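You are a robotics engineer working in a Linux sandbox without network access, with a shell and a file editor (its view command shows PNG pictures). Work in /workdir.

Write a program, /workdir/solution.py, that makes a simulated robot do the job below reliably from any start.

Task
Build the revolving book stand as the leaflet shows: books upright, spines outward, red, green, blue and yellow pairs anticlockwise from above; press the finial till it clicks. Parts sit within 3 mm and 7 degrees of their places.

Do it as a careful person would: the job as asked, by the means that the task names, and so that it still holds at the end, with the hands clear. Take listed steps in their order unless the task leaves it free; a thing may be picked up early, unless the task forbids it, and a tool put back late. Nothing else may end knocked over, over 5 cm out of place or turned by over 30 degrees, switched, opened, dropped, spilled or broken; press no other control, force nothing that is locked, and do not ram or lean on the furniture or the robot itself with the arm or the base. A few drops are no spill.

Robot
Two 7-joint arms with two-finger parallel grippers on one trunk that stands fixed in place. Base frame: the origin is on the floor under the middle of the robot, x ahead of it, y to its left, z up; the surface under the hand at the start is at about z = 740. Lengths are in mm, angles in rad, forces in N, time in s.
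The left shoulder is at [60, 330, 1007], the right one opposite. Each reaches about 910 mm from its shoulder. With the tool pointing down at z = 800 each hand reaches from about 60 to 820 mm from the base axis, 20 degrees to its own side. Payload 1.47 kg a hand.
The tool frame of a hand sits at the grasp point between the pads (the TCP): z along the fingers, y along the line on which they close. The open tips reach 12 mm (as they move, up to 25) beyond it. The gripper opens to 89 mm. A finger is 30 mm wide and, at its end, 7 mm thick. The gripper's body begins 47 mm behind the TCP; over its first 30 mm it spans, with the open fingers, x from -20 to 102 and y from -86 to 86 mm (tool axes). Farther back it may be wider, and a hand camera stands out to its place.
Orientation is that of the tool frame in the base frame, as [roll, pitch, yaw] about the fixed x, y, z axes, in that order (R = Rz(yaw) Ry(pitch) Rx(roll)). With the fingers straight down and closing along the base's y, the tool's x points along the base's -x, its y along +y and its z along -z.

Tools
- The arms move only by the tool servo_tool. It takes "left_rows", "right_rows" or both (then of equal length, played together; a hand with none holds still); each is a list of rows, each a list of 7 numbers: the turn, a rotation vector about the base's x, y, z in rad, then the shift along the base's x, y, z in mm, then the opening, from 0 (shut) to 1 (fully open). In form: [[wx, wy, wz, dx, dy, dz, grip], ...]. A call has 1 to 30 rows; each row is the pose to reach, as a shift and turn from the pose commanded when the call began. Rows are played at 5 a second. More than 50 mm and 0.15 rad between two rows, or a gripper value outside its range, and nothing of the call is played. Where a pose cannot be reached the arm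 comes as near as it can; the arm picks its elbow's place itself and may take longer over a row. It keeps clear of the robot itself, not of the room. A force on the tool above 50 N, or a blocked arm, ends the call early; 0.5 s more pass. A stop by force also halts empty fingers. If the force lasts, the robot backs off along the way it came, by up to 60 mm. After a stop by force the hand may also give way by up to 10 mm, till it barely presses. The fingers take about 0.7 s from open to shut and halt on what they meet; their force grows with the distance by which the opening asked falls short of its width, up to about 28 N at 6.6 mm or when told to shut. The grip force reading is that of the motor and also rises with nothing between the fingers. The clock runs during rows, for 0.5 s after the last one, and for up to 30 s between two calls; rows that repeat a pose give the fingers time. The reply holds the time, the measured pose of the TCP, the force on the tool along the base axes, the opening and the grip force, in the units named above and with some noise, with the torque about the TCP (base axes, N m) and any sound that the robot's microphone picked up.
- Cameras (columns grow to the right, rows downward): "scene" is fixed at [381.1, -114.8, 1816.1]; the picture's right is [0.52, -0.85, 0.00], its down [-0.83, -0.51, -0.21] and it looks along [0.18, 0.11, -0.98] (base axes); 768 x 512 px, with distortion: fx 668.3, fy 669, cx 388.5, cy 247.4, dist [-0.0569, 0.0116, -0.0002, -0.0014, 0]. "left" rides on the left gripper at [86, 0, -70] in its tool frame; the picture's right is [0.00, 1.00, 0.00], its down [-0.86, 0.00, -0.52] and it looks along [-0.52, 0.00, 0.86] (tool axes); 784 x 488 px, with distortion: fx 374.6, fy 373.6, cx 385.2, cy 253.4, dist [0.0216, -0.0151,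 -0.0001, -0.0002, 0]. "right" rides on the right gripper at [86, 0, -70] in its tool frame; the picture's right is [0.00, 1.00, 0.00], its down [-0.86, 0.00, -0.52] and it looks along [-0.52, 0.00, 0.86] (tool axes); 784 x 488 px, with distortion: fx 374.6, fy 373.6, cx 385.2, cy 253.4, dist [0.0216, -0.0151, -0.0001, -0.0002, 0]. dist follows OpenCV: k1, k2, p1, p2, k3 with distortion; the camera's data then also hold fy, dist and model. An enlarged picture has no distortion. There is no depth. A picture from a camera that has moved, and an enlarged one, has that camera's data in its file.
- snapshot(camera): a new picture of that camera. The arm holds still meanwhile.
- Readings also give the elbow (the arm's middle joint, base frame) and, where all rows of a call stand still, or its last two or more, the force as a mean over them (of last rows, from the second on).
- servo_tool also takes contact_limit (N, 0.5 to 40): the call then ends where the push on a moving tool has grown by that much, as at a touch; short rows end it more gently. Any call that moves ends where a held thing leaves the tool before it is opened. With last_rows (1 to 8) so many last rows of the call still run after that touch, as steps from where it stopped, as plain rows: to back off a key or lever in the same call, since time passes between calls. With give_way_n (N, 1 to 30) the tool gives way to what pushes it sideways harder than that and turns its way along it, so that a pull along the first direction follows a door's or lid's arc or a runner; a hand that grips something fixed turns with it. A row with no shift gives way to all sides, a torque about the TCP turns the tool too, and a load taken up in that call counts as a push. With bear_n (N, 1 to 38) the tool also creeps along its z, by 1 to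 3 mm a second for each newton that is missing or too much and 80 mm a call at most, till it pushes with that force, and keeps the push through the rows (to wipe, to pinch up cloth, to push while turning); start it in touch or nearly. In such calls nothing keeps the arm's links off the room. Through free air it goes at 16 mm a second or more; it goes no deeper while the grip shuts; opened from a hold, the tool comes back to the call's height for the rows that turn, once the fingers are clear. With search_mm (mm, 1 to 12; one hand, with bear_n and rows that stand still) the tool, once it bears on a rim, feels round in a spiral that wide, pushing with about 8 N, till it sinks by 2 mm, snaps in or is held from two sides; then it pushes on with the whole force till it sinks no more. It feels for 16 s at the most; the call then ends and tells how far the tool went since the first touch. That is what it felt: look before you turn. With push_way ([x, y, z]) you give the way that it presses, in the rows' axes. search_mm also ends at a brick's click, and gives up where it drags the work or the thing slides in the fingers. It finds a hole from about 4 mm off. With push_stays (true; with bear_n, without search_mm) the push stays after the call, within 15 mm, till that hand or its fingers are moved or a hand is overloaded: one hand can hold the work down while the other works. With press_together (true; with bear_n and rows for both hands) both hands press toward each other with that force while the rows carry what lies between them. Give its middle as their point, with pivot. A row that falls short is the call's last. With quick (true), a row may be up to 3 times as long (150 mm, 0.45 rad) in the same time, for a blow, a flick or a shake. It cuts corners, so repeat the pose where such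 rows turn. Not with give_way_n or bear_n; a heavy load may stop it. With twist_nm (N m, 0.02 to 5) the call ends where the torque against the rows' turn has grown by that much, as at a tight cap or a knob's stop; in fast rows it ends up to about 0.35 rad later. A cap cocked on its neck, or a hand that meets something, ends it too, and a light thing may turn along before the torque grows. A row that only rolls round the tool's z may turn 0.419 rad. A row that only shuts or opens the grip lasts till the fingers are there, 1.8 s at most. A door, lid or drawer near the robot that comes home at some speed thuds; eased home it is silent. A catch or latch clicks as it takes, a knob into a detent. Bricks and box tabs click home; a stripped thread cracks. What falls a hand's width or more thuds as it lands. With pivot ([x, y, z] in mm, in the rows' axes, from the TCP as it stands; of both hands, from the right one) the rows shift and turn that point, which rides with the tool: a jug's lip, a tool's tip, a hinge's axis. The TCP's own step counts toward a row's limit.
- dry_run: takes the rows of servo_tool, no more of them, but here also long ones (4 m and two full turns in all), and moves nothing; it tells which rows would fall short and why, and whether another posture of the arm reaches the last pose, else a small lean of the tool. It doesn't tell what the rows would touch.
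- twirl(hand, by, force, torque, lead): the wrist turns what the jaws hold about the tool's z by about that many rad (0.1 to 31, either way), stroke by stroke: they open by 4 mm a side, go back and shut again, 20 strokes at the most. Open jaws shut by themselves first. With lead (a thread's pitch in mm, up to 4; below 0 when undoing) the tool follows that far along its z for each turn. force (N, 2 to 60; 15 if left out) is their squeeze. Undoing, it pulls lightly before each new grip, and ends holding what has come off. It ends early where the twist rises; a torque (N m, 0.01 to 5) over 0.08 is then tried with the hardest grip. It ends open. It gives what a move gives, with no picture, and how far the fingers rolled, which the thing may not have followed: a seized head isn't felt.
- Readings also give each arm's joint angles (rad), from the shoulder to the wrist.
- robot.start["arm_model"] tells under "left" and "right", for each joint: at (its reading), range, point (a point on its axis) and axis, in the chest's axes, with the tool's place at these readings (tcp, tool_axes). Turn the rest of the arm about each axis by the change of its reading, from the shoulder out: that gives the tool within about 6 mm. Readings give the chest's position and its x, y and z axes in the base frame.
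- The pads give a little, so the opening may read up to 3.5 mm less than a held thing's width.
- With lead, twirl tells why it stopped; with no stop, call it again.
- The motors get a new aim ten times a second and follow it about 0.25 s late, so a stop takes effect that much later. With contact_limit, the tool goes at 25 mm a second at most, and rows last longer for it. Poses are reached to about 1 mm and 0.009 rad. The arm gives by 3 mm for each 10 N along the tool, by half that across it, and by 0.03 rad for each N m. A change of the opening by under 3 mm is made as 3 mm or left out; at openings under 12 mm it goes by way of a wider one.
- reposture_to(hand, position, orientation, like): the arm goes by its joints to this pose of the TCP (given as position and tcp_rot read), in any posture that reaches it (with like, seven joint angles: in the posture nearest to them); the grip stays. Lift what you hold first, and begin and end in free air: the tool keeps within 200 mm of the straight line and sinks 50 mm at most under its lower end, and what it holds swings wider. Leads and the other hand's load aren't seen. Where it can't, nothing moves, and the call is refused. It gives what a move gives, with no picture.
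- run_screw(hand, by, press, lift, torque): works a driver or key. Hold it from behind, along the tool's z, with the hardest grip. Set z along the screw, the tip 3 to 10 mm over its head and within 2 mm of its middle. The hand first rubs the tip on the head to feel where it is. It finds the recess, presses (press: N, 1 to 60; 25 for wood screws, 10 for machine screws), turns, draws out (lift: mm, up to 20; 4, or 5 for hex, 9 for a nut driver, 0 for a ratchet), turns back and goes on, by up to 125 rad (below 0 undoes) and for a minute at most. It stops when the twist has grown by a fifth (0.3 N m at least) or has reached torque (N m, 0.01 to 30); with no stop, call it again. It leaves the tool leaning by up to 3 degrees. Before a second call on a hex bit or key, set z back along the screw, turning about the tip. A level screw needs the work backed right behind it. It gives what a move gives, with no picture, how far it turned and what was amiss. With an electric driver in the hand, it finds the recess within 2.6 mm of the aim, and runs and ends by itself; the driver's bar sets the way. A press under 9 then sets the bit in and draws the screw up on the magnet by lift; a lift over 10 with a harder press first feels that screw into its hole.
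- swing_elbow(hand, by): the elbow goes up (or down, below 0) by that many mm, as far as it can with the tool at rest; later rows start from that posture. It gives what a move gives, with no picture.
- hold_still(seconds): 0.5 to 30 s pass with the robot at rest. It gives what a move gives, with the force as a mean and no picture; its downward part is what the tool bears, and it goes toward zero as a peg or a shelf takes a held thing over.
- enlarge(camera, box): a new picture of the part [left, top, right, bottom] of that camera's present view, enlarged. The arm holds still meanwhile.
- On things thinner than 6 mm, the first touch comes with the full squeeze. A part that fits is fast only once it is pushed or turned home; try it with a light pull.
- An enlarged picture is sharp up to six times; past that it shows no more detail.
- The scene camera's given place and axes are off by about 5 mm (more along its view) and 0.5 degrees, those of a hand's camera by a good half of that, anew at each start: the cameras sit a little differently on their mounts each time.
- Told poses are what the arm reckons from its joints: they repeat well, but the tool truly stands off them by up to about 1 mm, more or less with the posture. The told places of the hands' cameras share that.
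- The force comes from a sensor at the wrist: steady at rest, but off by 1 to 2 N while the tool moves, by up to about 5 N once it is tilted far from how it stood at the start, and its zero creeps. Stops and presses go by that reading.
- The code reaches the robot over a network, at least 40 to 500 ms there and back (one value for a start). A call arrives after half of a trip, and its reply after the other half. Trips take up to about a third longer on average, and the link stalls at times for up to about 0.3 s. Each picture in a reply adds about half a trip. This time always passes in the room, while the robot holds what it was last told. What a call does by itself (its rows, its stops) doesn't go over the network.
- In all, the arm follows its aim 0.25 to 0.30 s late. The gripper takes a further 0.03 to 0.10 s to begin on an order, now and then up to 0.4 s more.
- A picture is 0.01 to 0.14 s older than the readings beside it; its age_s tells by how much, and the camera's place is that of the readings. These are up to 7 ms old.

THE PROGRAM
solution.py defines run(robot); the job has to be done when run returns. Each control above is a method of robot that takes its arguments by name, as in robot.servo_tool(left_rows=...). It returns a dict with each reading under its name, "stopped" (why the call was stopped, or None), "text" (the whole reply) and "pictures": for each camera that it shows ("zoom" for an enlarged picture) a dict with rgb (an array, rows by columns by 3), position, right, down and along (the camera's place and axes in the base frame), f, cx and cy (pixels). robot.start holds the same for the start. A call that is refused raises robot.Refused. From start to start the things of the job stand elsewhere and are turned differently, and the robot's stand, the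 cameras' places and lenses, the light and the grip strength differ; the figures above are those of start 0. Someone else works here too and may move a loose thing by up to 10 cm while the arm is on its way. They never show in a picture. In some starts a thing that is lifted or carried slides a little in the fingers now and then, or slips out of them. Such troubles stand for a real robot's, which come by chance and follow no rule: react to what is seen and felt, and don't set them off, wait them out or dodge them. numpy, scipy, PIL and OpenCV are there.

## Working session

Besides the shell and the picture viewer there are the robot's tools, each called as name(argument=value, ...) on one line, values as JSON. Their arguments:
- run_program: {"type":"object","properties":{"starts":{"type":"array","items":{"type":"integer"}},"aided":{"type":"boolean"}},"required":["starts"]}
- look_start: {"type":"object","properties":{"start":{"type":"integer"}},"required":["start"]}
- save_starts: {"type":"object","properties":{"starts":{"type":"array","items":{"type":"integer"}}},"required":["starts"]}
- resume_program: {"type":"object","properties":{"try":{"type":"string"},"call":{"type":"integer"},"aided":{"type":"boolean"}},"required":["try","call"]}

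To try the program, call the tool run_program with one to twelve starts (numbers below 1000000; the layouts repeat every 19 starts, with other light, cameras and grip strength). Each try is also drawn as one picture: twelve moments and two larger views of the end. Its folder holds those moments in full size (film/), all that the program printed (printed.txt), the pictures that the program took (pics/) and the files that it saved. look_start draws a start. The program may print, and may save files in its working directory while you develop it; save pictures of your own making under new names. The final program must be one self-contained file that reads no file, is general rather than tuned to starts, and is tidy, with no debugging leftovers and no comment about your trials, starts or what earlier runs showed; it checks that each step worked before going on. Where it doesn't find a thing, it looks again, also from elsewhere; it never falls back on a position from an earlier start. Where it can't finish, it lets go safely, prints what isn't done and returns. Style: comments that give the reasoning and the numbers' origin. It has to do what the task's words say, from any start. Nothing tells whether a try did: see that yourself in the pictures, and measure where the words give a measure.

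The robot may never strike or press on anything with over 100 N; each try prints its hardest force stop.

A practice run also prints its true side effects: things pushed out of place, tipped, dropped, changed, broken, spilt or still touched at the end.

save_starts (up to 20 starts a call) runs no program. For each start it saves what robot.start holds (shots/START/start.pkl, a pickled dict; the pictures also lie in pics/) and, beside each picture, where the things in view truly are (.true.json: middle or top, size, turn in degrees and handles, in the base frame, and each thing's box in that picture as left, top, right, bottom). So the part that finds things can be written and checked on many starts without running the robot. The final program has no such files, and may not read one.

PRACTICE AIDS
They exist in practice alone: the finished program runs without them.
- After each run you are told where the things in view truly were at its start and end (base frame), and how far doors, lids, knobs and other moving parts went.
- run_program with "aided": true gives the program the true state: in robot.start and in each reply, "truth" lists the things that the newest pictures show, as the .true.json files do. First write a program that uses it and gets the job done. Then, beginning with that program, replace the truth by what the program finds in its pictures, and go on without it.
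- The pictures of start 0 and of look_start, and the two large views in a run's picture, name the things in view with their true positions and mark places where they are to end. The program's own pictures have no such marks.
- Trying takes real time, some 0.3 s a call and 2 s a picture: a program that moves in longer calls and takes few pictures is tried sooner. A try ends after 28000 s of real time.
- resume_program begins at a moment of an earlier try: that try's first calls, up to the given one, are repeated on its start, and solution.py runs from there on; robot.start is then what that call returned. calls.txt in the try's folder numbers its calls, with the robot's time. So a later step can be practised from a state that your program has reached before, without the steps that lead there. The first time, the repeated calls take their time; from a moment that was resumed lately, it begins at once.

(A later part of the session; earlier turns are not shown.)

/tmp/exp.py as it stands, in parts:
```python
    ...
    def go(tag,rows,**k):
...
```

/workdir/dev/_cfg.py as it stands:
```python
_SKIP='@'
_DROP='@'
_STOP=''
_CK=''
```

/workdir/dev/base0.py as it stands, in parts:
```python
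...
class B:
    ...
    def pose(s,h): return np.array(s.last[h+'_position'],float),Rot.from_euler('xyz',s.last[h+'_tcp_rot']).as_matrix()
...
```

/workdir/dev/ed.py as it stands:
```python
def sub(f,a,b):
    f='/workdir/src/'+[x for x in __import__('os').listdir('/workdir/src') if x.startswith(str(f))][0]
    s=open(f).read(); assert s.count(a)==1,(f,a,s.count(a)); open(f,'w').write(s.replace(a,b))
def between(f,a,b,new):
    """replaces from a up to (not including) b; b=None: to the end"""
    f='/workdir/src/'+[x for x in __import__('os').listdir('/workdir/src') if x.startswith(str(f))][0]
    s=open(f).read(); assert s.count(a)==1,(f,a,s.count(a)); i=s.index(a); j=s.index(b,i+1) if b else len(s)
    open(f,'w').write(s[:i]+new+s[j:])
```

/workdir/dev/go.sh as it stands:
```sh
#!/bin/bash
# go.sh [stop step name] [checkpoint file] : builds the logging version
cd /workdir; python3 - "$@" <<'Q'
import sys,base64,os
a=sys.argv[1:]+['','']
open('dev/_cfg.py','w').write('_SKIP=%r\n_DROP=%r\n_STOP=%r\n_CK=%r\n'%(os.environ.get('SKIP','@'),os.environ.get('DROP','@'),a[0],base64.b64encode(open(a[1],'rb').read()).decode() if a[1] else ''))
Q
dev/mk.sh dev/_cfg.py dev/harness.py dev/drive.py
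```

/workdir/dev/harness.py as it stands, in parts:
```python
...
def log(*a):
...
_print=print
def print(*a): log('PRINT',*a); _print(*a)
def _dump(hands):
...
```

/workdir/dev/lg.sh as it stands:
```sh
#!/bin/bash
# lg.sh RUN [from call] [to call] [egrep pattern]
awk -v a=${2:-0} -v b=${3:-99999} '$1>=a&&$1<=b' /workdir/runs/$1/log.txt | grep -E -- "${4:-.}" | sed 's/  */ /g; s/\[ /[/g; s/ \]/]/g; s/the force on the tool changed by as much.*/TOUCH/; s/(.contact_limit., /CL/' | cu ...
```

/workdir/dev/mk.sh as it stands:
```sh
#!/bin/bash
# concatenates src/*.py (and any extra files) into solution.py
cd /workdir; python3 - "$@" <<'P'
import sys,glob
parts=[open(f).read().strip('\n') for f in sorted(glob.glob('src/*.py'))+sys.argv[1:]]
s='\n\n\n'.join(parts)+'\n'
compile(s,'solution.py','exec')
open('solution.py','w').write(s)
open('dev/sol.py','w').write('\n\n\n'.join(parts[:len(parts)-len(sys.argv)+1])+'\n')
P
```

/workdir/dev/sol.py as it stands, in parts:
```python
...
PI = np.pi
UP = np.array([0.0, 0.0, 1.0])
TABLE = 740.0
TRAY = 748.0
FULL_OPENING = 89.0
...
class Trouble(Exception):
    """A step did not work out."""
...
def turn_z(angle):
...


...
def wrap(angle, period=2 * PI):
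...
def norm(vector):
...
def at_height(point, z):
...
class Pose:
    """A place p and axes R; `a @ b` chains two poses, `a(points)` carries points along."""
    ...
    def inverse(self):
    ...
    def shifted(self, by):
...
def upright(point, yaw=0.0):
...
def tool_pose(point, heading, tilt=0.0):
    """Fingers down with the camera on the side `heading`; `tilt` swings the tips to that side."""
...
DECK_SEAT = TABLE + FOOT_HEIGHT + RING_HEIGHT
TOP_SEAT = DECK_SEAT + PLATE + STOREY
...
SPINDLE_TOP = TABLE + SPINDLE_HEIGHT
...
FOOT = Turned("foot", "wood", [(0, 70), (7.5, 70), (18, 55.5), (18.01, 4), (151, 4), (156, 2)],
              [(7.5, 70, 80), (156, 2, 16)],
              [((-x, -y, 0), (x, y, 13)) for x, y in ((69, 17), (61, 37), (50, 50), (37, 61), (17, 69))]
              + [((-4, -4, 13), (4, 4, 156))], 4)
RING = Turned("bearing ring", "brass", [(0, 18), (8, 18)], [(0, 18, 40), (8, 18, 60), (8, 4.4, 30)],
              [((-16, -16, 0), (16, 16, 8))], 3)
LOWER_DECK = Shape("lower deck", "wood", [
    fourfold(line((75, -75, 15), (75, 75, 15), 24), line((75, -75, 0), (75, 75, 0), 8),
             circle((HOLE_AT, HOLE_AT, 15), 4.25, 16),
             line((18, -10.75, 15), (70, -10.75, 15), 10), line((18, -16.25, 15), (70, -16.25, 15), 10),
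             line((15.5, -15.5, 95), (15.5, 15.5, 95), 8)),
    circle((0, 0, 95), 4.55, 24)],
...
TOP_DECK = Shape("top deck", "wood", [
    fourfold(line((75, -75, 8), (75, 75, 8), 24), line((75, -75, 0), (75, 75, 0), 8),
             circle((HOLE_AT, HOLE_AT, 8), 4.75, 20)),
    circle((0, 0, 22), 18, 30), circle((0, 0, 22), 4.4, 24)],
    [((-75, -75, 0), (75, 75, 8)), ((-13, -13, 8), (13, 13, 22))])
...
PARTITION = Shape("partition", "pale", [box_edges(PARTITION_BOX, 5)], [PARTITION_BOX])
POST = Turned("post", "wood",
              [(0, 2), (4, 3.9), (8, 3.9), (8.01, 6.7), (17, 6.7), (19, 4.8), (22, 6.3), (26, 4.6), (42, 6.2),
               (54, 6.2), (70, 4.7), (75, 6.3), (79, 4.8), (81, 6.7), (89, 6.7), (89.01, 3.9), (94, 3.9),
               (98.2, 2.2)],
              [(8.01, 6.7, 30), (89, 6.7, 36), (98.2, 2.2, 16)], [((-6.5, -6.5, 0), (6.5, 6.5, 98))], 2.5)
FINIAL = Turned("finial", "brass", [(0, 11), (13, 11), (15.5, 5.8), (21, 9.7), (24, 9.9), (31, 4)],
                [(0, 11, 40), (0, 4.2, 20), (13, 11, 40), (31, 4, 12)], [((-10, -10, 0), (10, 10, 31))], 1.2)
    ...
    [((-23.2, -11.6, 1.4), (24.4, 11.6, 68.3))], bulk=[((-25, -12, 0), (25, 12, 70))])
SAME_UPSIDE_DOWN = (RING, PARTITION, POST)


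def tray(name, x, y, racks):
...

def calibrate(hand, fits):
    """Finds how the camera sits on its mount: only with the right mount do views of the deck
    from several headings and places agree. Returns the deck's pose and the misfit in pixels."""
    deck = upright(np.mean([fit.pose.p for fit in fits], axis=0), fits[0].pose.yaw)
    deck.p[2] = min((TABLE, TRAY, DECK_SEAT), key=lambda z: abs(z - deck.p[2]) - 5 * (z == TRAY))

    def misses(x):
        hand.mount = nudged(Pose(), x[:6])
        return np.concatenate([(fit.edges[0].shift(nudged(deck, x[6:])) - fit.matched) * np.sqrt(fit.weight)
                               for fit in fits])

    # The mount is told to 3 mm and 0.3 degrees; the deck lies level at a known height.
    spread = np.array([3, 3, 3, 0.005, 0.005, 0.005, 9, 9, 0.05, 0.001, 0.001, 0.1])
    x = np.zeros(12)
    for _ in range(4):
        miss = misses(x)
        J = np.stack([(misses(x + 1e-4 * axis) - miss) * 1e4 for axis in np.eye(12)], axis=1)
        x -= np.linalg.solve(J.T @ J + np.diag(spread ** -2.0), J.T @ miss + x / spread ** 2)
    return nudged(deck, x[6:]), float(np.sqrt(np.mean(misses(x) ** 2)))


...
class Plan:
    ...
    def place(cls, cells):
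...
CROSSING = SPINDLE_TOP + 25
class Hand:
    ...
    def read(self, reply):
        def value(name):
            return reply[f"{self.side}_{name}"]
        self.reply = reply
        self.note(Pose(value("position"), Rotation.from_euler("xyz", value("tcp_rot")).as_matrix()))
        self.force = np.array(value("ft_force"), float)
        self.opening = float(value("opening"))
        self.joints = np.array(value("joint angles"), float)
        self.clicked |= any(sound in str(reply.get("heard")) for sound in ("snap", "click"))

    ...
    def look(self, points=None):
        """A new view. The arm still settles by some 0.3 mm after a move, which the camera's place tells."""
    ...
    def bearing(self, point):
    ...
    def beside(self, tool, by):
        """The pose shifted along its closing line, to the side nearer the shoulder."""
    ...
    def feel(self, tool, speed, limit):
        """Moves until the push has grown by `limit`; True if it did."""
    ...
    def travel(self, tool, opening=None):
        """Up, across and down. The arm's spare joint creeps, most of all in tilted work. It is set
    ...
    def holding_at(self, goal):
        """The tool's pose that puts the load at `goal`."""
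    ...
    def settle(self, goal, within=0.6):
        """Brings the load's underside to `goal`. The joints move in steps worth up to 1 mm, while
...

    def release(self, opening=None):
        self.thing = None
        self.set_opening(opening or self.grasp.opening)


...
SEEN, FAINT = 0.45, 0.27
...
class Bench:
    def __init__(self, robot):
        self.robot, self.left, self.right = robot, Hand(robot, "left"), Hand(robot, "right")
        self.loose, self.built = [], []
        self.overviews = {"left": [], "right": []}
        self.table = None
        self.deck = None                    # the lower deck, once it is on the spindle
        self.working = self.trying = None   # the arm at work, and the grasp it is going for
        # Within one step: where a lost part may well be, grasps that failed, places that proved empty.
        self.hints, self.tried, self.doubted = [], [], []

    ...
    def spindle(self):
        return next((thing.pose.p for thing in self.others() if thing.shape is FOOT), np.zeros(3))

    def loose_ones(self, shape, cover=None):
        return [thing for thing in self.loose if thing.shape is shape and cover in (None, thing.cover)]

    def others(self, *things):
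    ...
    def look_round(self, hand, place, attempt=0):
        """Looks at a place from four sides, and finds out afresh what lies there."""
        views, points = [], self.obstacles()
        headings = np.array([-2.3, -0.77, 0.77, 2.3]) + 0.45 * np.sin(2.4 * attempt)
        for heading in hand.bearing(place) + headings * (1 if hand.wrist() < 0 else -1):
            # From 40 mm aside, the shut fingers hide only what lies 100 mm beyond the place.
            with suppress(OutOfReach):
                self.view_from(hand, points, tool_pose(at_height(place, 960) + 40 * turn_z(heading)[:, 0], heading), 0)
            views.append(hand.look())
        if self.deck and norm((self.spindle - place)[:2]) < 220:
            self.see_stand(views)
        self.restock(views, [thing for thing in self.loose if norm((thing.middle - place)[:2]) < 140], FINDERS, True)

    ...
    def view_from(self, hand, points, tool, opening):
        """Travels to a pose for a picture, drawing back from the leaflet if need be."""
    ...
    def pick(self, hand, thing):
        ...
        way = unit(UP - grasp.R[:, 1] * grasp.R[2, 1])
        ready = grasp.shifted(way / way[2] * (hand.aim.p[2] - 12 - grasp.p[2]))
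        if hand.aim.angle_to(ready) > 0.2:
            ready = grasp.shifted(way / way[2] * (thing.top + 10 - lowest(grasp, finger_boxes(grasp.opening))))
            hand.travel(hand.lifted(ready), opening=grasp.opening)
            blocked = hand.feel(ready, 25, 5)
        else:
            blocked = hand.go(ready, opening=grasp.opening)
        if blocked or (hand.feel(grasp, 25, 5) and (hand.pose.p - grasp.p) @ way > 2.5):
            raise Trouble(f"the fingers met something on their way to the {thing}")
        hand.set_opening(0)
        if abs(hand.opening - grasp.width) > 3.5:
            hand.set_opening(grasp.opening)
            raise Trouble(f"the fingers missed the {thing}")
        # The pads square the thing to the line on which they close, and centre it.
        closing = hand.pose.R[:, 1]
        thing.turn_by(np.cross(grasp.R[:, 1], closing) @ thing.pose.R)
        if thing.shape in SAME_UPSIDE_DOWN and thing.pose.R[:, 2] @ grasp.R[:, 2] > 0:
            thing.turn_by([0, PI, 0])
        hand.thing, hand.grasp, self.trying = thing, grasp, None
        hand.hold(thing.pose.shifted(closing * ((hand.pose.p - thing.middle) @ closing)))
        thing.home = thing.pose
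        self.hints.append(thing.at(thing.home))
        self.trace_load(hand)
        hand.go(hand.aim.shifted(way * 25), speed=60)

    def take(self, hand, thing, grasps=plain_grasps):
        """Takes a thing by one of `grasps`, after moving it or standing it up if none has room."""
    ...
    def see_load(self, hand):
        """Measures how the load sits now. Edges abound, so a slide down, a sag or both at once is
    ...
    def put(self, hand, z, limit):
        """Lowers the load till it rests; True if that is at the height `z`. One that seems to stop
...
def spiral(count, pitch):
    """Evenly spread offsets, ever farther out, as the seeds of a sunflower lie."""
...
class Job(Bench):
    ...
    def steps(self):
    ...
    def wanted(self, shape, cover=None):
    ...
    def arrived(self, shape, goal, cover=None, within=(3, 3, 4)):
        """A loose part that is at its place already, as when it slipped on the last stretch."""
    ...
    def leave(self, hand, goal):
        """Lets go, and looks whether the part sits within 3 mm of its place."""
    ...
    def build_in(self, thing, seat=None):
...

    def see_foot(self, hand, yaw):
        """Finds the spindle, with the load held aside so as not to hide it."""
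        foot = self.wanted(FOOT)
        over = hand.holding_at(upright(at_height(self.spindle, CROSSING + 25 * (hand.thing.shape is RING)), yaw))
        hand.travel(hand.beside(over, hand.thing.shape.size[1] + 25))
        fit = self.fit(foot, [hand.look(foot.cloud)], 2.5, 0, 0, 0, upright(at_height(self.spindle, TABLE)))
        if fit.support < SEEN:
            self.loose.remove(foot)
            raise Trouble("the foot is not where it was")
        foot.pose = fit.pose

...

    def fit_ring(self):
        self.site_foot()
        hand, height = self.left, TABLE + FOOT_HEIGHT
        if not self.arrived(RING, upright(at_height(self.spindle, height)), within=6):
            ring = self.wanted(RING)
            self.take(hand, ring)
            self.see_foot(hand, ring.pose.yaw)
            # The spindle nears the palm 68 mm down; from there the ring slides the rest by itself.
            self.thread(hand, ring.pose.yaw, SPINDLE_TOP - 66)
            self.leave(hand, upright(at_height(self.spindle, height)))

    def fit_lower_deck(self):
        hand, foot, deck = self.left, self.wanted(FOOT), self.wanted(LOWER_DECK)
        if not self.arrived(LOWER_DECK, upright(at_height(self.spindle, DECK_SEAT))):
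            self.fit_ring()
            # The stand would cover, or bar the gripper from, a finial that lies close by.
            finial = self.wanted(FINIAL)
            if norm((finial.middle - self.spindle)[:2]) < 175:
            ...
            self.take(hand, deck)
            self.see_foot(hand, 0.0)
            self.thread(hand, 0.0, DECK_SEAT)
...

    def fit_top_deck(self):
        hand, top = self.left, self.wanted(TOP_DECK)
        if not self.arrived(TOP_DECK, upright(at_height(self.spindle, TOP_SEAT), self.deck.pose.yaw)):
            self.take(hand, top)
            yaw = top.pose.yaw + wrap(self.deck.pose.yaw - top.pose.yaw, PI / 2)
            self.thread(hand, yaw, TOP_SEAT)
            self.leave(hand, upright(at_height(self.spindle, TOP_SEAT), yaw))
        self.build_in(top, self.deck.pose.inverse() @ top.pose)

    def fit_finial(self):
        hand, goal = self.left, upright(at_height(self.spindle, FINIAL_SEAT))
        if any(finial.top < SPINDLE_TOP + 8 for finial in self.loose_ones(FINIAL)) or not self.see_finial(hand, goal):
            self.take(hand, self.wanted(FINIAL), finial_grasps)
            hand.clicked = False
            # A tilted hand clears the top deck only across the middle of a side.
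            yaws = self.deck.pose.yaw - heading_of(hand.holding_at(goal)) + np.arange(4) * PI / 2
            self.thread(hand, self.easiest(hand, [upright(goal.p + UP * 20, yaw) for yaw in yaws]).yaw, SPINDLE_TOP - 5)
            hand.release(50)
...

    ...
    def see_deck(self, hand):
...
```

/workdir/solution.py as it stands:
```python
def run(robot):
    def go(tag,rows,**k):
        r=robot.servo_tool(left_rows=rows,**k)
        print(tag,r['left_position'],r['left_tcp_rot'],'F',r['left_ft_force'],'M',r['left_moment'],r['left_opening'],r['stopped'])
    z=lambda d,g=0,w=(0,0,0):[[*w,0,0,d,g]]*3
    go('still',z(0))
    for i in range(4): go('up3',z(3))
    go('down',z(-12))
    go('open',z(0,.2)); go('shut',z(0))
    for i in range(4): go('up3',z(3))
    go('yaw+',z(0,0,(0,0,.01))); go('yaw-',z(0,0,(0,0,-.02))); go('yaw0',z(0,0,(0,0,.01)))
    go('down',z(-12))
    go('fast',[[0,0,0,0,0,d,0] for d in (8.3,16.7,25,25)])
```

```bash
cd /workdir/dev && python3 - <<'E'
from ed import *
# calibration level
sub(14,'''def calibrate(hand, fits):
    """Finds how the camera sits on its mount: only with the right mount do views of the deck
    from several headings and places agree. Returns the deck's pose and the misfit in pixels."""
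    deck = upright(np.mean([fit.pose.p for fit in fits], axis=0), fits[0].pose.yaw)
    deck.p[2] = min((TABLE, TRAY, DECK_SEAT), key=lambda z: abs(z - deck.p[2]) - 5 * (z == TRAY))
''','''def calibrate(hand, fits, level):
    """Finds how the camera sits on its mount: only with the right mount do views of the deck
    from several headings and places agree. Returns the deck's pose and the misfit in pixels."""
    deck = upright(at_height(np.mean([fit.pose.p for fit in fits], axis=0), level), fits[0].pose.yaw)
''')
sub(30,"calibrate(hand, fits)","calibrate(hand, fits, DECK_SEAT if self.deck else TRAY)")
# lifting
sub(20,'''        self.force = np.array(value("ft_force"), float)
''','''        self.force, self.twist = np.array(value("ft_force"), float), value("moment")[2]
''')
sub(20,'''    def release(self, opening=None):''','''    def draw_out(self, way, idle_force, idle_twist):
        """Lifts the load in short steps. Twisted by half a degree, a part binds in its rack and would
        take the tray along, so the hand yields whenever it bears 2 N more than the part's weight."""
        start, thing = self.aim, self.thing
        for _ in range(14):
            pull, risen = self.force - idle_force, (self.aim.p - start.p) @ way
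            if -pull[2] > WEIGHTS.get(thing.shape, 0.5) + 2:
                self.go(Pose(self.aim.p - min(risen, 5) * way + at_height(0.2 * pull, 0),
                             turn_z(0.004 * np.sign(self.twist - idle_twist)) @ self.aim.R))
            elif risen < 22:
                self.go(self.aim.shifted(way * (4 + risen)), speed=60)
            else:
                return
        self.feel(start, 15, WEIGHTS.get(thing.shape, 0.5) + 12)
        self.release()
        raise Trouble(f"the {thing} is stuck")

    def release(self, opening=None):''')
sub(12,"SAME_UPSIDE_DOWN = (RING, PARTITION, POST)\n","SAME_UPSIDE_DOWN = (RING, PARTITION, POST)\nWEIGHTS = {FOOT: 11.5, LOWER_DECK: 3.0, TOP_DECK: 1.7}    # N, by the wrist's sensor; the rest weigh under 1\n")
sub(30,'''        if blocked or (hand.feel(grasp, 25, 5)''','''        idle = hand.force, hand.twist
        if blocked or (hand.feel(grasp, 25, 5)''')
sub(30,"        hand.go(hand.aim.shifted(way * 25), speed=60)\n","        hand.draw_out(way, *idle)\n")
# spindle follows the deck
between(30,"        return next((thing.pose.p for thing in self.others() if thing.shape is FOOT)","\n    def loose_ones",'''        hubs = [self.deck] if self.deck else self.loose_ones(FOOT)
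        return at_height(hubs[0].pose.p, TABLE) if hubs else np.zeros(3)
''')
sub(30,"# the lower deck, once it is on the spindle","# the uppermost deck that is on the spindle")
sub(30,'''            # From 40 mm aside, the shut fingers hide only what lies 100 mm beyond the place.
            with suppress(OutOfReach):
                self.view_from(hand, points, tool_pose(at_height(place, 960) + 40 * turn_z(heading)[:, 0], heading), 0)
''','''            # The place shows between the open fingers, which hide only the far corners.
            tool = tool_pose(at_height(place, 960) + 40 * turn_z(heading)[:, 0], heading)
            with suppress(OutOfReach):
                self.view_from(hand, points, tool, FULL_OPENING)
''')
between(40,"    def see_foot(self, hand, yaw):","    def fit_ring(self):",'''    def see_foot(self, hand, yaw, aside):
        """Finds the spindle, with the load held so far aside as not to hide the foot."""
        foot = self.wanted(FOOT)
        hand.travel(hand.beside(hand.holding_at(upright(at_height(self.spindle, CROSSING), yaw)), aside))
        fit = self.fit(foot, [hand.look(foot.cloud)], 2.5, 0, 0, 0, upright(self.spindle))
        if fit.support < SEEN:
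            self.loose.remove(foot)
            raise Trouble("the foot is not where it was")
        foot.pose = fit.pose

    def thread(self, hand, yaw, z):
        """Lowers the load over the spindle to the height z. The spindle's tip is a 2 mm lead-in: if
        the load stops on it, the next try follows the way it was pushed, else a spiral."""
        thing, offset = hand.thing, np.zeros(3)
        hand.travel(hand.holding_at(upright(at_height(self.spindle, SPINDLE_TOP + 18), yaw)))
        for count in range(12):
            if count % 3 == 0:
                self.see_load(hand)
                if thing.shape is FINIAL:
                    self.see_deck(hand)
            hand.settle(upright(at_height(self.spindle + offset, SPINDLE_TOP + 2.5), yaw))
            before = thing.pose.p
            if self.put(hand, z, 5):
                return
            pushed = at_height(thing.pose.p - before, 0)
            offset = offset + 1.5 * pushed if 0.5 < norm(pushed) < 2 and count % 3 < 2 else spiral(count + 1, 1.0)
            hand.go(hand.aim.shifted(UP * (SPINDLE_TOP + 8 - thing.pose.p[2])), speed=60)
        raise Trouble(f"the {thing} does not go down the spindle")

''')
sub(40,"            self.see_foot(hand, ring.pose.yaw)\n","            self.see_foot(hand, ring.pose.yaw, 0)\n")
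sub(40,"self.see_foot(hand, 0.0)","self.see_foot(hand, 0.0, 175)")
between(40,"    def fit_top_deck(self):","    def fit_finial(self):",'''    def fit_top_deck(self):
        hand, top = self.left, self.wanted(TOP_DECK)
        if not self.arrived(TOP_DECK, upright(at_height(self.spindle, TOP_SEAT), self.deck.pose.yaw)):
            # The top deck will hide the stand, so this hand measures it beforehand.
            hand.travel(tool_pose(at_height(self.spindle, 980), hand.bearing(self.spindle)), opening=FULL_OPENING)
            self.see_deck(hand)
            self.take(hand, top)
            yaw = top.pose.yaw + wrap(self.deck.pose.yaw - top.pose.yaw, PI / 2)
            self.thread(hand, yaw, TOP_SEAT)
            self.leave(hand, upright(at_height(self.spindle, TOP_SEAT), yaw))
        for thing in self.built:
            thing.seat = top.pose.inverse() @ thing.pose
        self.build_in(top)
        self.deck = top

''')
sub(40,"for yaw in yaws]).yaw, SPINDLE_TOP - 5)","for yaw in yaws]).yaw, SPINDLE_TOP - 7)")
E
./mk.sh; grep -h -B1 -A1 'fit#[0-9]* foot \[[0-9]*\]' ../runs/014_start3[246]/log.txt | grep foot | grep fit | sed 's/  */ /g' | cut -c1-140
```

```text
33 115 fit#73 foot [15] s=0.94 [ 550.96 -131.8 739.9 ] yaw 0.00 lean [-0.08 0.07] step [-0.14 1.51 -0.69] [ 0.14 -0. 0. ]
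35 117 fit#74 foot [16] s=0.94 [ 550.99 -132.33 740.03] yaw 0.00 lean [-0.06 0.1 ] step [ 0.06 -0.49 0.13] [-0.03 0.02 0. ]
39 123 fit#75 foot [17] s=0.84 [ 551.05 -132.4 739.84] yaw -0.06 lean [-0.01 0.24] step [0.1 0.54 0.1 ] [-0.29 -0.03 -0. ]
64 165 fit#87 foot [22] s=0.96 [ 477.33 -119.04 740. ] yaw -0.00 lean [0. 0.] step [ 0.27 0.11 -0. ] [-0. 0. -0.]
85 197 fit#94 foot [28] s=0.84 [ 477.36 -119.26 740. ] yaw 0.00 lean [-0. 0.] step [ 0.03 -0.22 -0. ] [-0. -0. 0.]
35 122 fit#78 foot [15] s=0.93 [532.26 -87.47 739.89] yaw -0.00 lean [-0.17 0.12] step [-1.21 0.38 -0.52] [ 0.08 -0. 0. ]
37 124 fit#79 foot [16] s=0.88 [532.3 -87.47 740.13] yaw -0.00 lean [-0.15 0.15] step [0.08 0.04 0.24] [-0.03 0.02 -0. ]
41 130 fit#80 foot [17] s=0.91 [532.22 -87.47 740.05] yaw -0.12 lean [-0.13 0.17] step [0.03 0.04 0.04] [-0.2 -0.1 -0. ]
67 175 fit#84 foot [21] s=0.88 [521.17 -70.36 740. ] yaw -0.00 lean [-0. 0.] step [ 0.69 -0.24 -0. ] [-0. -0. -0.]
106 250 fit#103 foot [34] s=0.80 [520.52 -69.45 740. ] yaw 0.00 lean [-0. 0.] step [-0.65 0.92 -0. ] [-0. -0. 0.]
33 114 fit#89 foot [15] s=0.91 [489.38 -96.28 739.64] yaw 0.00 lean [-0.09 0.06] step [-0.64 0.7 -0.52] [0.19 0.01 0. ]
35 116 fit#90 foot [16] s=0.87 [489.18 -96.55 739.5 ] yaw 0.00 lean [-0.06 0.09] step [-0.15 -0.22 -0.15] [-0.03 0.03 -0. ]
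39 121 fit#91 foot [17] s=0.86 [489.24 -96.69 739.72] yaw 0.07 lean [0.05 0.28] step [-0.21 0.04 -0.36] [-0.2 0.1 -0. ]
63 157 fit#95 foot [21] s=0.91 [496.06 -87.7 740. ] yaw 0.00 lean [-0. 0.] step [-0.09 0.51 -0. ] [-0. -0. 0.]
84 185 fit#102 foot [27] s=0.77 [496.26 -88.67 740. ] yaw 0.00 lean [-0. 0.] step [ 0.2 -0.98 -0. ] [-0. -0. 0.]
```

```bash
cd /workdir && python3 - <<'E'
s=open('dev/harness.py').read()
s=s.replace("def print(*a): log('PRINT',*a); _print(*a)","def print(*a): log('PRINT',*a); _print(' '.join(map(str,a))[:70] if str(a[0]).startswith('Not done') else ' '.join(map(str,a)))")
open('dev/harness.py','w').write(s)
E
dev/go.sh
```

```text
(no output)
```

run_program(starts=[31,35,37,39,41,44,45,46], aided=true)

```text
start 31: the program ran to its end; ended at 1527 s after 848 calls; force stops 0; side effects: none; picture: runs/016_start31/film.png
truly, at the start (base frame, mm): weighted foot middle [602.0, -36.0, 818.0], turned 57.0 degrees; bearing ring middle [576.0, 130.0, 752.0], turned -56.0 degrees; lower deck middle [624.0, 293.0, 795.0], turned -92.0 degrees; top deck middle [458.0, 298.0, 759.0], turned -92.0 degrees; partition middle [406.0, 152.0, 792.0], turned -92.0 degrees; turned post middle [430.0, -191.0, 799.0], turned -90.0 degrees; miniature book middle [591.0, -260.0, 783.0], turned -75.0 degrees; miniature book middle [471.0, -303.0, 783.0], turned -168.0 degrees; partition middle [448.0, 150.0, 792.0], turned -92.0 degrees; turned post middle [430.0, -247.0, 799.0], turned -90.0 degrees; miniature book middle [478.0, -198.0, 783.0], turned 89.0 degrees; miniature book middle [369.0, -328.0, 775.0], turned 174.0 degrees; partition middle [490.0, 149.0, 792.0], turned -92.0 degrees; turned post middle [430.0,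 -303.0, 799.0], turned -90.0 degrees; miniature book middle [591.0, -314.0, 783.0], turned 101.0 degrees; miniature book middle [605.0, -188.0, 783.0], turned -92.0 degrees
truly, at the end (base frame, mm): weighted foot middle [538.0, -40.0, 818.0], turned 60.0 degrees; lower deck middle [538.0, -40.0, 813.0], turned -90.0 degrees; top deck middle [538.0, -40.0, 873.0], turned -89.0 degrees; miniature book middle [493.0, -48.0, 816.0], turned -89.0 degrees; miniature book middle [492.0, -80.0, 816.0], turned -90.0 degrees; turned post middle [473.0, 25.0, 821.0], turned 23.0 degrees; turned post middle [473.0, -106.0, 821.0], turned 135.0 degrees; turned post middle [603.0, -104.0, 821.0], turned 22.0 degrees; finial middle [538.0, -40.0, 900.0], turned -171.0 degrees
partition 4, attempt 1: the partition is not where it was seen
green book 1, attempt 1: the book is not where it was seen
green book 1, attempt 2: the book is not where it was seen
green book 1, attempt 3: the book is not where it was seen
yellow book 1, attempt 1: the book is not where it was seen
yellow book 2, attempt 1: the book is not where it was seen
yellow book 2, attempt 2: the book is not where it was seen
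yellow book 2, attempt 3: the book is not where it was seen
yellow book 2, attempt 4: no yellow book is in sight

start 35: the program ran to its end; ended at 1346 s after 773 calls; force stops 0; side effects: none; picture: runs/016_start35/film.png
truly, at the start (base frame, mm): weighted foot middle [476.0, -55.0, 818.0], turned -173.0 degrees; bearing ring middle [598.0, 49.0, 744.0], turned -99.0 degrees; lower deck middle [569.0, 294.0, 795.0], turned -90.0 degrees; top deck middle [403.0, 294.0, 759.0], turned -90.0 degrees; partition middle [357.0, 145.0, 792.0], turned -90.0 degrees; turned post middle [380.0, -191.0, 799.0], turned -90.0 degrees; miniature book middle [555.0, -246.0, 783.0], turned -87.0 degrees; miniature book middle [435.0, -311.0, 783.0], turned 92.0 degrees; partition middle [399.0, 146.0, 792.0], turned -90.0 degrees; turned post middle [380.0, -247.0, 799.0], turned -90.0 degrees; miniature book middle [463.0, -188.0, 783.0], turned -94.0 degrees; miniature book middle [491.0, -422.0, 775.0], turned -63.0 degrees; partition middle [441.0, 146.0, 792.0], turned -90.0 degrees; turned post middle [380.0, -303.0, 799.0], turned -90.0 degrees; miniature book middle [543.0, -355.0, 783.0], turned 162.0 degrees; miniature book middle [539.0, -191.0, 783.0], turned -79.0 degrees
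truly, at the end (base frame, mm): weighted foot middle [478.0, -35.0, 818.0], turned -171.0 degrees; bearing ring middle [478.0, -35.0, 762.0], turned -102.0 degrees; lower deck middle [479.0, -34.0, 813.0], turned -90.0 degrees; top deck middle [479.0, -35.0, 873.0], turned -89.0 degrees; partition middle [522.0, -48.0, 815.0], turned -180.0 degrees; turned post middle [543.0, 31.0, 821.0], turned -180.0 degrees; miniature book middle [433.0, -74.0, 816.0], turned -90.0 degrees; miniature book middle [433.0, -43.0, 816.0], turned -90.0 degrees; partition middle [435.0, -21.0, 815.0], turned 0.0 degrees; turned post middle [413.0, 30.0, 821.0], turned 46.0 degrees; miniature book middle [518.0, -79.0, 816.0], turned 0.0 degrees; miniature book middle [487.0, -79.0, 816.0], turned 0.0 degrees; partition middle [489.0, 9.0, 816.0], turned 90.0 degrees; turned post middle [414.0, -100.0, 821.0], turned 157.0 degrees; miniature book middle [522.0, 6.0, 816.0], turned 91.0 degrees; partition middle [463.0, -79.0, 816.0], turned -90.0 degrees
setting up the right camera, attempt 1: the views of the lower deck disagree

start 37: the program ran to its end; ended at 1159 s after 724 calls; force stops 0; side effects: none; picture: runs/016_start37/film.png
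truly, at the start (base frame, mm): weighted foot middle [515.0, -93.0, 818.0], turned 106.0 degrees; bearing ring middle [526.0, 115.0, 752.0], turned 73.0 degrees; lower deck middle [568.0, 243.0, 795.0], turned -90.0 degrees; top deck middle [402.0, 243.0, 759.0], turned -90.0 degrees; partition middle [355.0, 95.0, 792.0], turned -90.0 degrees; turned post middle [380.0, -241.0, 799.0], turned -90.0 degrees; miniature book middle [543.0, -308.0, 783.0], turned -11.0 degrees; miniature book middle [558.0, -372.0, 783.0], turned -1.0 degrees; partition middle [397.0, 95.0, 792.0], turned -90.0 degrees; turned post middle [380.0, -297.0, 799.0], turned -90.0 degrees; miniature book middle [463.0, -238.0, 783.0], turned -94.0 degrees; miniature book middle [540.0, -481.0, 775.0], turned -94.0 degrees; partition middle [439.0, 95.0, 792.0], turned -90.0 degrees; turned post middle [380.0, -353.0, 799.0], turned -90.0 degrees; miniature book middle [466.0, -481.0, 775.0], turned 119.0 degrees; miniature book middle [555.0, -238.0, 783.0], turned -92.0 degrees
truly, at the end (base frame, mm): weighted foot middle [509.0, -82.0, 818.0], turned 106.0 degrees; bearing ring middle [509.0, -83.0, 762.0], turned 66.0 degrees; lower deck middle [509.0, -82.0, 813.0], turned -88.0 degrees; top deck middle [509.0, -82.0, 873.0], turned -88.0 degrees; partition middle [465.0, -70.0, 815.0], turned 2.0 degrees; turned post middle [572.0, -14.0, 821.0], turned -178.0 degrees; miniature book middle [465.0, -123.0, 816.0], turned -88.0 degrees; miniature book middle [464.0, -91.0, 816.0], turned -88.0 degrees; partition middle [518.0, -38.0, 816.0], turned 92.0 degrees; turned post middle [576.0, -145.0, 821.0], turned 1.0 degrees; miniature book middle [550.0, -126.0, 816.0], turned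 2.0 degrees; miniature book middle [518.0, -127.0, 816.0], turned 2.0 degrees; partition middle [553.0, -94.0, 815.0], turned 2.0 degrees; turned post middle [442.0, -19.0, 821.0], turned 24.0 degrees; miniature book middle [554.0, -73.0, 816.0], turned 92.0 degrees; partition middle [497.0, -126.0, 815.0], turned -88.0 degrees

start 39: the program ran to its end; ended at 1349 s after 738 calls; force stops 0; side effects: none; picture: runs/016_start39/film.png
truly, at the start (base frame, mm): weighted foot middle [374.0, -179.0, 818.0], turned 20.0 degrees; bearing ring middle [479.0, 15.0, 752.0], turned -72.0 degrees; lower deck middle [513.0, 170.0, 795.0], turned -86.0 degrees; top deck middle [347.0, 158.0, 759.0], turned -86.0 degrees; partition middle [311.0, 7.0, 792.0], turned -86.0 degrees; turned post middle [322.0, -337.0, 799.0], turned -89.0 degrees; miniature book middle [498.0, -389.0, 783.0], turned -86.0 degrees; miniature book middle [604.0, -557.0, 775.0], turned -155.0 degrees; partition middle [353.0, 10.0, 792.0], turned -86.0 degrees; turned post middle [323.0, -393.0, 799.0], turned -89.0 degrees; miniature book middle [370.0, -334.0, 783.0], turned 35.0 degrees; miniature book middle [285.0, -589.0, 775.0], turned -111.0 degrees; partition middle [395.0, 13.0, 792.0], turned -86.0 degrees; turned post middle [324.0, -449.0, 799.0], turned -89.0 degrees; miniature book middle [477.0, -490.0, 783.0], turned 45.0 degrees; miniature book middle [497.0, -331.0, 783.0], turned -91.0 degrees
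truly, at the end (base frame, mm): weighted foot middle [341.0, -133.0, 818.0], turned 16.0 degrees; lower deck middle [341.0, -133.0, 813.0], turned -87.0 degrees; top deck middle [342.0, -133.0, 873.0], turned -87.0 degrees; turned post middle [280.0, -201.0, 821.0], turned 139.0 degrees; miniature book middle [299.0, -175.0, 816.0], turned -87.0 degrees; miniature book middle [298.0, -143.0, 816.0], turned -87.0 degrees; partition middle [298.0, -122.0, 815.0], turned 3.0 degrees; turned post middle [402.0, -64.0, 821.0], turned -130.0 degrees; turned post middle [273.0, -71.0, 821.0], turned 72.0 degrees; miniature book middle [331.0, -89.0, 816.0], turned -177.0 degrees; miniature book middle [299.0, -89.0, 816.0], turned -177.0 degrees; finial middle [341.0, -133.0, 900.0], turned 93.0 degrees; book board middle [419.0, -420.0, 749.0], turned -89.0 degrees; polishing cloth middle [554.0, -734.0, 767.0], its own corners [[539.0, -719.0, 741.0], [576.0, -827.0, 748.0], [578.0, -675.0, 792.0], [576.0, -616.0, 741.0]], 19% lying open
the bearing ring, attempt 1: the foot is not where it was

start 41: the program ran to its end; ended at 1253 s after 885 calls; force stops 0; side effects: none; picture: runs/016_start41/film.png
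truly, at the start (base frame, mm): weighted foot middle [517.0, -57.0, 818.0], turned -95.0 degrees; bearing ring middle [605.0, 69.0, 752.0], turned 31.0 degrees; lower deck middle [621.0, 208.0, 795.0], turned -90.0 degrees; top deck middle [452.0, 243.0, 759.0], turned -90.0 degrees; partition middle [405.0, 95.0, 792.0], turned -90.0 degrees; turned post middle [430.0, -241.0, 799.0], turned -90.0 degrees; miniature book middle [574.0, -300.0, 783.0], turned 53.0 degrees; miniature book middle [484.0, -350.0, 783.0], turned -105.0 degrees; partition middle [447.0, 95.0, 792.0], turned -90.0 degrees; turned post middle [430.0, -297.0, 799.0], turned -90.0 degrees; miniature book middle [513.0, -238.0, 783.0], turned -94.0 degrees; miniature book middle [605.0, -412.0, 783.0], turned -86.0 degrees; partition middle [489.0, 95.0, 792.0], turned -90.0 degrees; turned post middle [430.0, -353.0, 799.0], turned -90.0 degrees; miniature book middle [398.0, -480.0, 775.0], turned -14.0 degrees; miniature book middle [605.0, -238.0, 783.0], turned -92.0 degrees
truly, at the end (base frame, mm): weighted foot middle [520.0, -64.0, 818.0], turned -96.0 degrees; lower deck middle [520.0, -64.0, 813.0], turned -88.0 degrees; top deck middle [521.0, -64.0, 873.0], turned -88.0 degrees; partition middle [565.0, -76.0, 815.0], turned 2.0 degrees; turned post middle [458.0, -131.0, 821.0], turned 136.0 degrees; miniature book middle [476.0, -73.0, 816.0], turned -88.0 degrees; miniature book middle [477.0, -105.0, 816.0], turned -89.0 degrees; partition middle [533.0, -20.0, 815.0], turned -88.0 degrees; turned post middle [588.0, -127.0, 821.0], turned -134.0 degrees; miniature book middle [562.0, -108.0, 816.0], turned 1.0 degrees; miniature book middle [527.0, -109.0, 816.0],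 turned 2.0 degrees; partition middle [476.0, -52.0, 815.0], turned 1.0 degrees; turned post middle [454.0, -1.0, 821.0], turned 47.0 degrees; miniature book middle [565.0, -23.0, 816.0], turned 92.0 degrees; partition middle [508.0, -108.0, 815.0], turned -89.0 degrees; miniature book middle [479.0, -20.0, 816.0], turned -178.0 degrees
partition 2, attempt 1: the partition does not go into the deck

start 44: the program ran to its end; ended at 1104 s after 709 calls; force stops 0; side effects: none; picture: runs/016_start44/film.png
truly, at the start (base frame, mm): weighted foot middle [548.0, 8.0, 818.0], turned 163.0 degrees; bearing ring middle [581.0, 205.0, 752.0], turned -94.0 degrees; lower deck middle [615.0, 351.0, 795.0], turned -94.0 degrees; top deck middle [449.0, 363.0, 759.0], turned -94.0 degrees; partition middle [392.0, 218.0, 792.0], turned -94.0 degrees; turned post middle [430.0, -141.0, 799.0], turned -90.0 degrees; miniature book middle [605.0, -196.0, 783.0], turned -87.0 degrees; miniature book middle [588.0, -246.0, 783.0], turned -65.0 degrees; partition middle [434.0, 216.0, 792.0], turned -94.0 degrees; turned post middle [430.0, -197.0, 799.0], turned -90.0 degrees; miniature book middle [513.0, -138.0, 783.0], turned -94.0 degrees; miniature book middle [390.0, -388.0, 775.0], turned 78.0 degrees; partition middle [476.0, 213.0, 792.0], turned -94.0 degrees; turned post middle [430.0, -253.0, 799.0], turned -90.0 degrees; miniature book middle [590.0, -381.0, 775.0], turned -94.0 degrees; miniature book middle [605.0, -138.0, 783.0], turned -92.0 degrees
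truly, at the end (base frame, mm): lower deck middle [503.0, 16.0, 813.0], turned -87.0 degrees; top deck middle [503.0, 15.0, 873.0], turned -86.0 degrees; turned post middle [441.0, -53.0, 821.0], turned 48.0 degrees; miniature book middle [460.0, -27.0, 816.0], turned -87.0 degrees; miniature book middle [458.0, 5.0, 816.0], turned -87.0 degrees; turned post middle [571.0, -46.0, 821.0], turned 25.0 degrees; partition middle [458.0, 26.0, 815.0], turned 3.0 degrees; turned post middle [434.0, 76.0, 821.0], turned 25.0 degrees; miniature book middle [547.0, 26.0, 816.0], turned 93.0 degrees; miniature book middle [545.0, 58.0, 816.0], turned 93.0 degrees; partition middle [547.0, 5.0, 815.0], turned -177.0 degrees; turned post middle [564.0, 84.0, 821.0], turned -154.0 degrees; miniature book middle [458.0, 58.0, 816.0], turned -177.0 degrees; miniature book middle [492.0, 60.0, 816.0], turned -177.0 degrees; finial middle [503.0, 15.0, 900.0], turned -163.0 degrees

start 45: the program ran to its end; ended at 1169 s after 769 calls; force stops 0; side effects: none; picture: runs/016_start45/film.png
truly, at the start (base frame, mm): weighted foot middle [494.0, -128.0, 818.0], turned -74.0 degrees; bearing ring middle [477.0, 42.0, 752.0], turned -96.0 degrees; lower deck middle [516.0, 187.0, 795.0], turned -96.0 degrees; top deck middle [351.0, 205.0, 759.0], turned -96.0 degrees; partition middle [288.0, 62.0, 792.0], turned -96.0 degrees; turned post middle [330.0, -291.0, 799.0], turned -90.0 degrees; miniature book middle [505.0, -346.0, 783.0], turned -87.0 degrees; miniature book middle [587.0, -417.0, 775.0], turned -2.0 degrees; partition middle [330.0, 58.0, 792.0], turned -96.0 degrees; turned post middle [330.0, -347.0, 799.0], turned -90.0 degrees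; miniature book middle [413.0, -288.0, 783.0], turned -94.0 degrees; miniature book middle [605.0, -503.0, 775.0], turned 60.0 degrees; partition middle [372.0, 53.0, 792.0], turned -96.0 degrees; turned post middle [330.0, -403.0, 799.0], turned -90.0 degrees; miniature book middle [376.0, -539.0, 775.0], turned 56.0 degrees; miniature book middle [505.0, -288.0, 783.0], turned -92.0 degrees
truly, at the end (base frame, mm): lower deck middle [478.0, -112.0, 813.0], turned -87.0 degrees; top deck middle [478.0, -112.0, 873.0], turned -88.0 degrees; partition middle [434.0, -100.0, 815.0], turned 2.0 degrees; turned post middle [546.0, -174.0, 821.0], turned 24.0 degrees; miniature book middle [433.0, -121.0, 816.0], turned -88.0 degrees; miniature book middle [435.0, -153.0, 816.0], turned -88.0 degrees; partition middle [522.0, -126.0, 816.0], turned 3.0 degrees; turned post middle [411.0, -50.0, 821.0], turned 47.0 degrees; turned post middle [541.0, -44.0, 821.0], turned -144.0 degrees; miniature book middle [521.0, -70.0, 816.0], turned 92.0 degrees; miniature book middle [522.0, -102.0, 816.0], turned 93.0 degrees; turned post middle [416.0, -179.0, 821.0], turned 114.0 degrees; miniature book middle [435.0, -69.0, 816.0], turned -177.0 degrees; miniature book middle [469.0, -68.0, 816.0], turned -178.0 degrees; finial middle [478.0, -112.0, 900.0], turned -172.0 degrees; book board middle [425.0, -375.0, 749.0], turned -90.0 degrees
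green book 1, attempt 1: the green book slipped out of the fingers
green book 2, attempt 1: the book is not where it was seen

start 46: the program ran to its end; ended at 1444 s after 931 calls; force stops 1, the hardest at 59 N; side effects: none; picture: runs/016_start46/film.png
truly, at the start (base frame, mm): weighted foot middle [612.0, -104.0, 818.0], turned 174.0 degrees; bearing ring middle [602.0, 68.0, 752.0], turned 19.0 degrees; lower deck middle [618.0, 243.0, 795.0], turned -90.0 degrees; top deck middle [452.0, 243.0, 759.0], turned -90.0 degrees; partition middle [405.0, 95.0, 792.0], turned -90.0 degrees; turned post middle [430.0, -241.0, 799.0], turned -90.0 degrees; miniature book middle [573.0, -315.0, 783.0], turned 23.0 degrees; miniature book middle [521.0, -394.0, 783.0], turned -57.0 degrees; partition middle [447.0, 95.0, 792.0], turned -90.0 degrees; turned post middle [430.0, -297.0, 799.0], turned -90.0 degrees; miniature book middle [513.0, -238.0, 783.0], turned -94.0 degrees; miniature book middle [698.0, -340.0, 775.0], turned 159.0 degrees; partition middle [489.0, 95.0, 792.0], turned -90.0 degrees; turned post middle [430.0, -353.0, 799.0], turned -90.0 degrees; miniature book middle [365.0, -484.0, 775.0], turned -98.0 degrees; miniature book middle [605.0, -238.0, 783.0], turned -92.0 degrees
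truly, at the end (base frame, mm): weighted foot middle [521.0, -71.0, 818.0], turned 172.0 degrees; lower deck middle [520.0, -72.0, 813.0], turned -81.0 degrees; top deck middle [521.0, -72.0, 873.0], turned -81.0 degrees; miniature book middle [478.0, -82.0, 816.0], turned -80.0 degrees; miniature book middle [482.0, -117.0, 816.0], turned -82.0 degrees; partition middle [527.0, -27.0, 815.0], turned 99.0 degrees; turned post middle [574.0, 2.0, 821.0], turned -148.0 degrees; partition middle [475.0, -66.0, 815.0], turned 9.0 degrees; turned post middle [446.0, -18.0, 821.0], turned 11.0 degrees; miniature book middle [558.0, -26.0, 816.0], turned 99.0 degrees; turned post middle [466.0, -146.0, 821.0], turned 120.0 degrees; miniature book middle [506.0, -28.0, 816.0], turned -171.0 degrees; miniature book middle [472.0, -34.0, 816.0], turned -171.0 degrees; finial middle [521.0, -71.0, 900.0], turned -160.0 degrees
partition 3, attempt 1: the partition does not sit in its place
blue book 2, attempt 1: the right arm was stopped: stopped in row 8 (right hand): the force on the tool passed its limit at 59 N (the readings are from after the stop); the commanded pose is now the measured one
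blue book 2, attempt 2: the right arm fell short of its aim
yellow book 2, attempt 1: the yellow book slipped out of the fingers
the top deck, attempt 1: the top deck slipped out of the fingers
Not right: red book 1 stands 4.3 mm and 2 degrees off
```

```bash
cd /workdir && W=150 dev/lg.sh 016_start46 0 9999 'PRINT'; n=$(grep 'STEP blue book 2' runs/016_start46/log.txt | cut -d' ' -f1); W=190 dev/lg.sh 016_start46 $((n-3)) $((n+32)) | grep -v 'fit#' | head -50
```

```text
215 366 PRINT partition 3, attempt 1: the partition does not sit in its place
593 888 PRINT blue book 2, attempt 1: the right arm was stopped: stopped in row 8 (right hand): the force on the tool passed its limit at 59 N (the re
607 912 PRINT blue book 2, attempt 2: the right arm fell short of its aim
750 1138 PRINT yellow book 2, attempt 1: the yellow book slipped out of the fingers
848 1308 PRINT the top deck, attempt 1: the top deck slipped out of the fingers
929 1438 PRINT Not right: red book 1 stands 4.3 mm and 2 degrees off
558 838 . r ser 10 [-27.3 -1. 0.2] CL6) -> [608.4, -60.1, 816.4] F [0.2, -0.1, 0.1] o 11.90 j357 [-0.5 0.44 0.16] 
559 839 . r ser 2 [8. 0.3 -0.] -> [616.3, -59.5, 816.6] F [0.0, 0.0, 0.2] o 11.90 j357 [-0.5 0.44 0.17] 
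560 841 . r ser 4 [0. 0. 131.1] -> [615.6, -59.4, 948.4] F [0.0, -0.1, 0.3] o 11.90 j357 [-0.51 0.37 0.23] 
561 841 SEE_BOOK [0.16 -0.21 0.02] yaw -0.03 lean [0.35 -0.05]
561 841 STEP blue book 2
562 844 . r ser 14 [-265.1 -378. -2.] -> [350.6, -437.7, 945.8] F [0.2, 0.0, 0.2] o 33.30 j357 [-0.75 -0.52 0.23] 
564 847 . r ser 5 [-5.8 -43.5 -91.4] -> [345.0, -481.6, 854.9] F [0.2, -0.3, 0.1] o 33.30 j357 [-1.03 -0.65 0.14] 
565 847 PICK blue book [364.54 -483.85 740.] yaw 172.62 lean [-0. 0.] up [-0. 0. 1.] bottom 740.00 grasp [345.2 -481.35 816.92] yaw 172.62 lean [0. -0.] w 24.00 room 15.00 cost 0.00 set 0.00
566 848 . r ser 2 [0.1 -0.2 -12.] -> [345.0, -481.3, 842.6] F [0.0, -0.1, 0.0] o 33.30 j357 [-1.07 -0.65 0.14] 
567 850 . r ser 6 [0. 0. -25.7] CL5) -> [345.3, -481.2, 816.6] F [0.1, 0.0, 0.4] o 33.30 j357 [-1.19 -0.67 0.14] 
568 851 . r ser 1 [0. 0. 0.] -> [345.4, -481.2, 816.8] F [0.3, -0.2, 0.6] o 24.10 j357 [-1.18 -0.67 0.14] 
570 852 . r ser 2 [0. 0. 4.] -> [345.2, -481.4, 820.9] F [-0.1, 0.0, -0.6] o 24.10 j357 [-1.16 -0.67 0.14] 
571 853 . r ser 2 [0. 0. 8.] -> [345.6, -481.4, 828.7] F [0.2, -0.2, -0.6] o 24.10 j357 [-1.13 -0.67 0.14] 
572 855 . r ser 3 [0. 0. 16.] -> [345.6, -481.2, 844.8] F [-0.1, -0.3, -0.7] o 24.10 j357 [-1.07 -0.66 0.14] 
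573 856 . r ser 3 [0. 0. 64.3] -> [345.2, -480.9, 909.0] F [0.0, -0.1, -0.5] o 24.10 j357 [-0.9 -0.6 0.15] 
574 861 . r ser 20 [299.5 310.8 0.] -> [645.3, -170.3, 908.8] F [-0.2, -0.2, -0.4] o 24.10 j357 [-1.93 -0.82 -1.91] 
575 863 . r ser 9 [-37. 142.1 51.1] -> [607.7, -27.8, 959.9] F [0.0, 0.0, -0.6] o 24.10 j357 [-1.9 -0.84 -2.27] 
576 863 SEE_LOAD blue book n 25 moved [-0.45 0. 1.63] [0. -0.12 -0.05]
578 865 . r ser 2 [0.5 0.1 -9.1] -> [608.3, -28.4, 951.4] F [0.0, 0.1, -0.4] o 24.10 j357 [-1.9 -0.84 -2.26] 
578 865 SETTLE [0.2 -0.2 0.26] yaw -0.00 lean [-0.17 -0.03]
579 869 . r ser 17 [-0. 0.2 -83.] CL4) -> [608.5, -28.0, 868.2] F [0.0, -0.1, -0.5] o 24.10 j357 [-1.94 -0.93 -2.21] 
580 869 SEE_LOAD blue book n 25 moved [-3.04 0.22 1.74] [-0.3 -3.4 -0.02]
582 871 . r ser 2 [2.5 0.3 -3.6] -> [611.2, -27.8, 863.8] F [0.1, 0.0, -0.4] o 24.10 j357 [-1.96 -0.9 -2.26] 
583 871 . r ser 1 [-0.3 0.1 0.] -> [611.2, -27.9, 864.2] F [0.1, 0.0, -0.3] o 24.10 j357 [-1.96 -0.9 -2.26] 
584 872 . r ser 1 [-0.3 0.2 0.] -> [610.3, -27.6, 864.3] F [-0.1, -0.1, -0.4] o 24.10 j357 [-1.96 -0.9 -2.25] 
584 872 SETTLE [-0.35 -0.06 -0.24] yaw -0.08 lean [-0.07 0.14]
585 875 . r ser 7 [0. 0. -8.8] CL3) -> [610.6, -27.9, 858.0] F [-0.3, -0.1, 1.1] o 24.10 j357 [-1.96 -0.9 -2.25] {'stopped': "stopped in row 7 (right hand): TOUCH
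585 875 LOWER blue book None [586.4 -28.63 779.67] 781.15
586 876 . r ser 1 [0. 0. 0.] -> [610.5, -27.9, 857.9] F [0.0, 0.0, 0.4] o 29.90 j357 [-1.96 -0.9 -2.25] 
587 877 . r ser 3 [8. 0.3 21.7] -> [618.4, -27.1, 879.5] F [-0.1, 0.2, 0.1] o 29.90 j357 [-1.96 -0.89 -2.28] 
588 878 . r ser 3 [0. 0. 67.7] -> [618.1, -26.9, 947.0] F [0.1, 0.1, 0.3] o 29.90 j357 [-1.87 -0.9 -2.31] 
589 883 . r ser 20 [-9.5 -0.3 0.5] -> [608.9, -27.8, 947.1] F [-0.1, 0.1, 0.3] o 11.90 j357 [-1.84 -0.94 0.45] 
590 885 . r ser 6 [-1.4 0. 0.1] -> [607.2, -27.4, 947.5] F [0.0, -0.1, 0.3] o 11.90 j357 [-1.82 -0.91 0.84] 
591 885 SEE_BOOK [21.72 -0.44 0.01] yaw 0.45 lean [-0.01 -0.07]
592 886 . r ser 5 [25.8 0.4 -130.6] -> [612.6, -27.4, 947.7] F [-0.1, 0.2, 0.2] o 11.90 j357 [-1.61 -1.13 0.88] 
593 888 . r ser 8 [20.6 0.4 -130.4] -> [646.4, -24.2, 862.4] F [1.1, -0.1, 2.6] o 11.60 j357 [-1.68 -1.19 0.84] {'stopped': 'stopped in row 8 (right hand): the force on the tool passed its l
593 888 PRINT blue book 2, attempt 1: the right arm was stopped: stopped in row 8 (right hand): the force on the tool passed its limit at 59 N (the readings are from after the stop); the com
```

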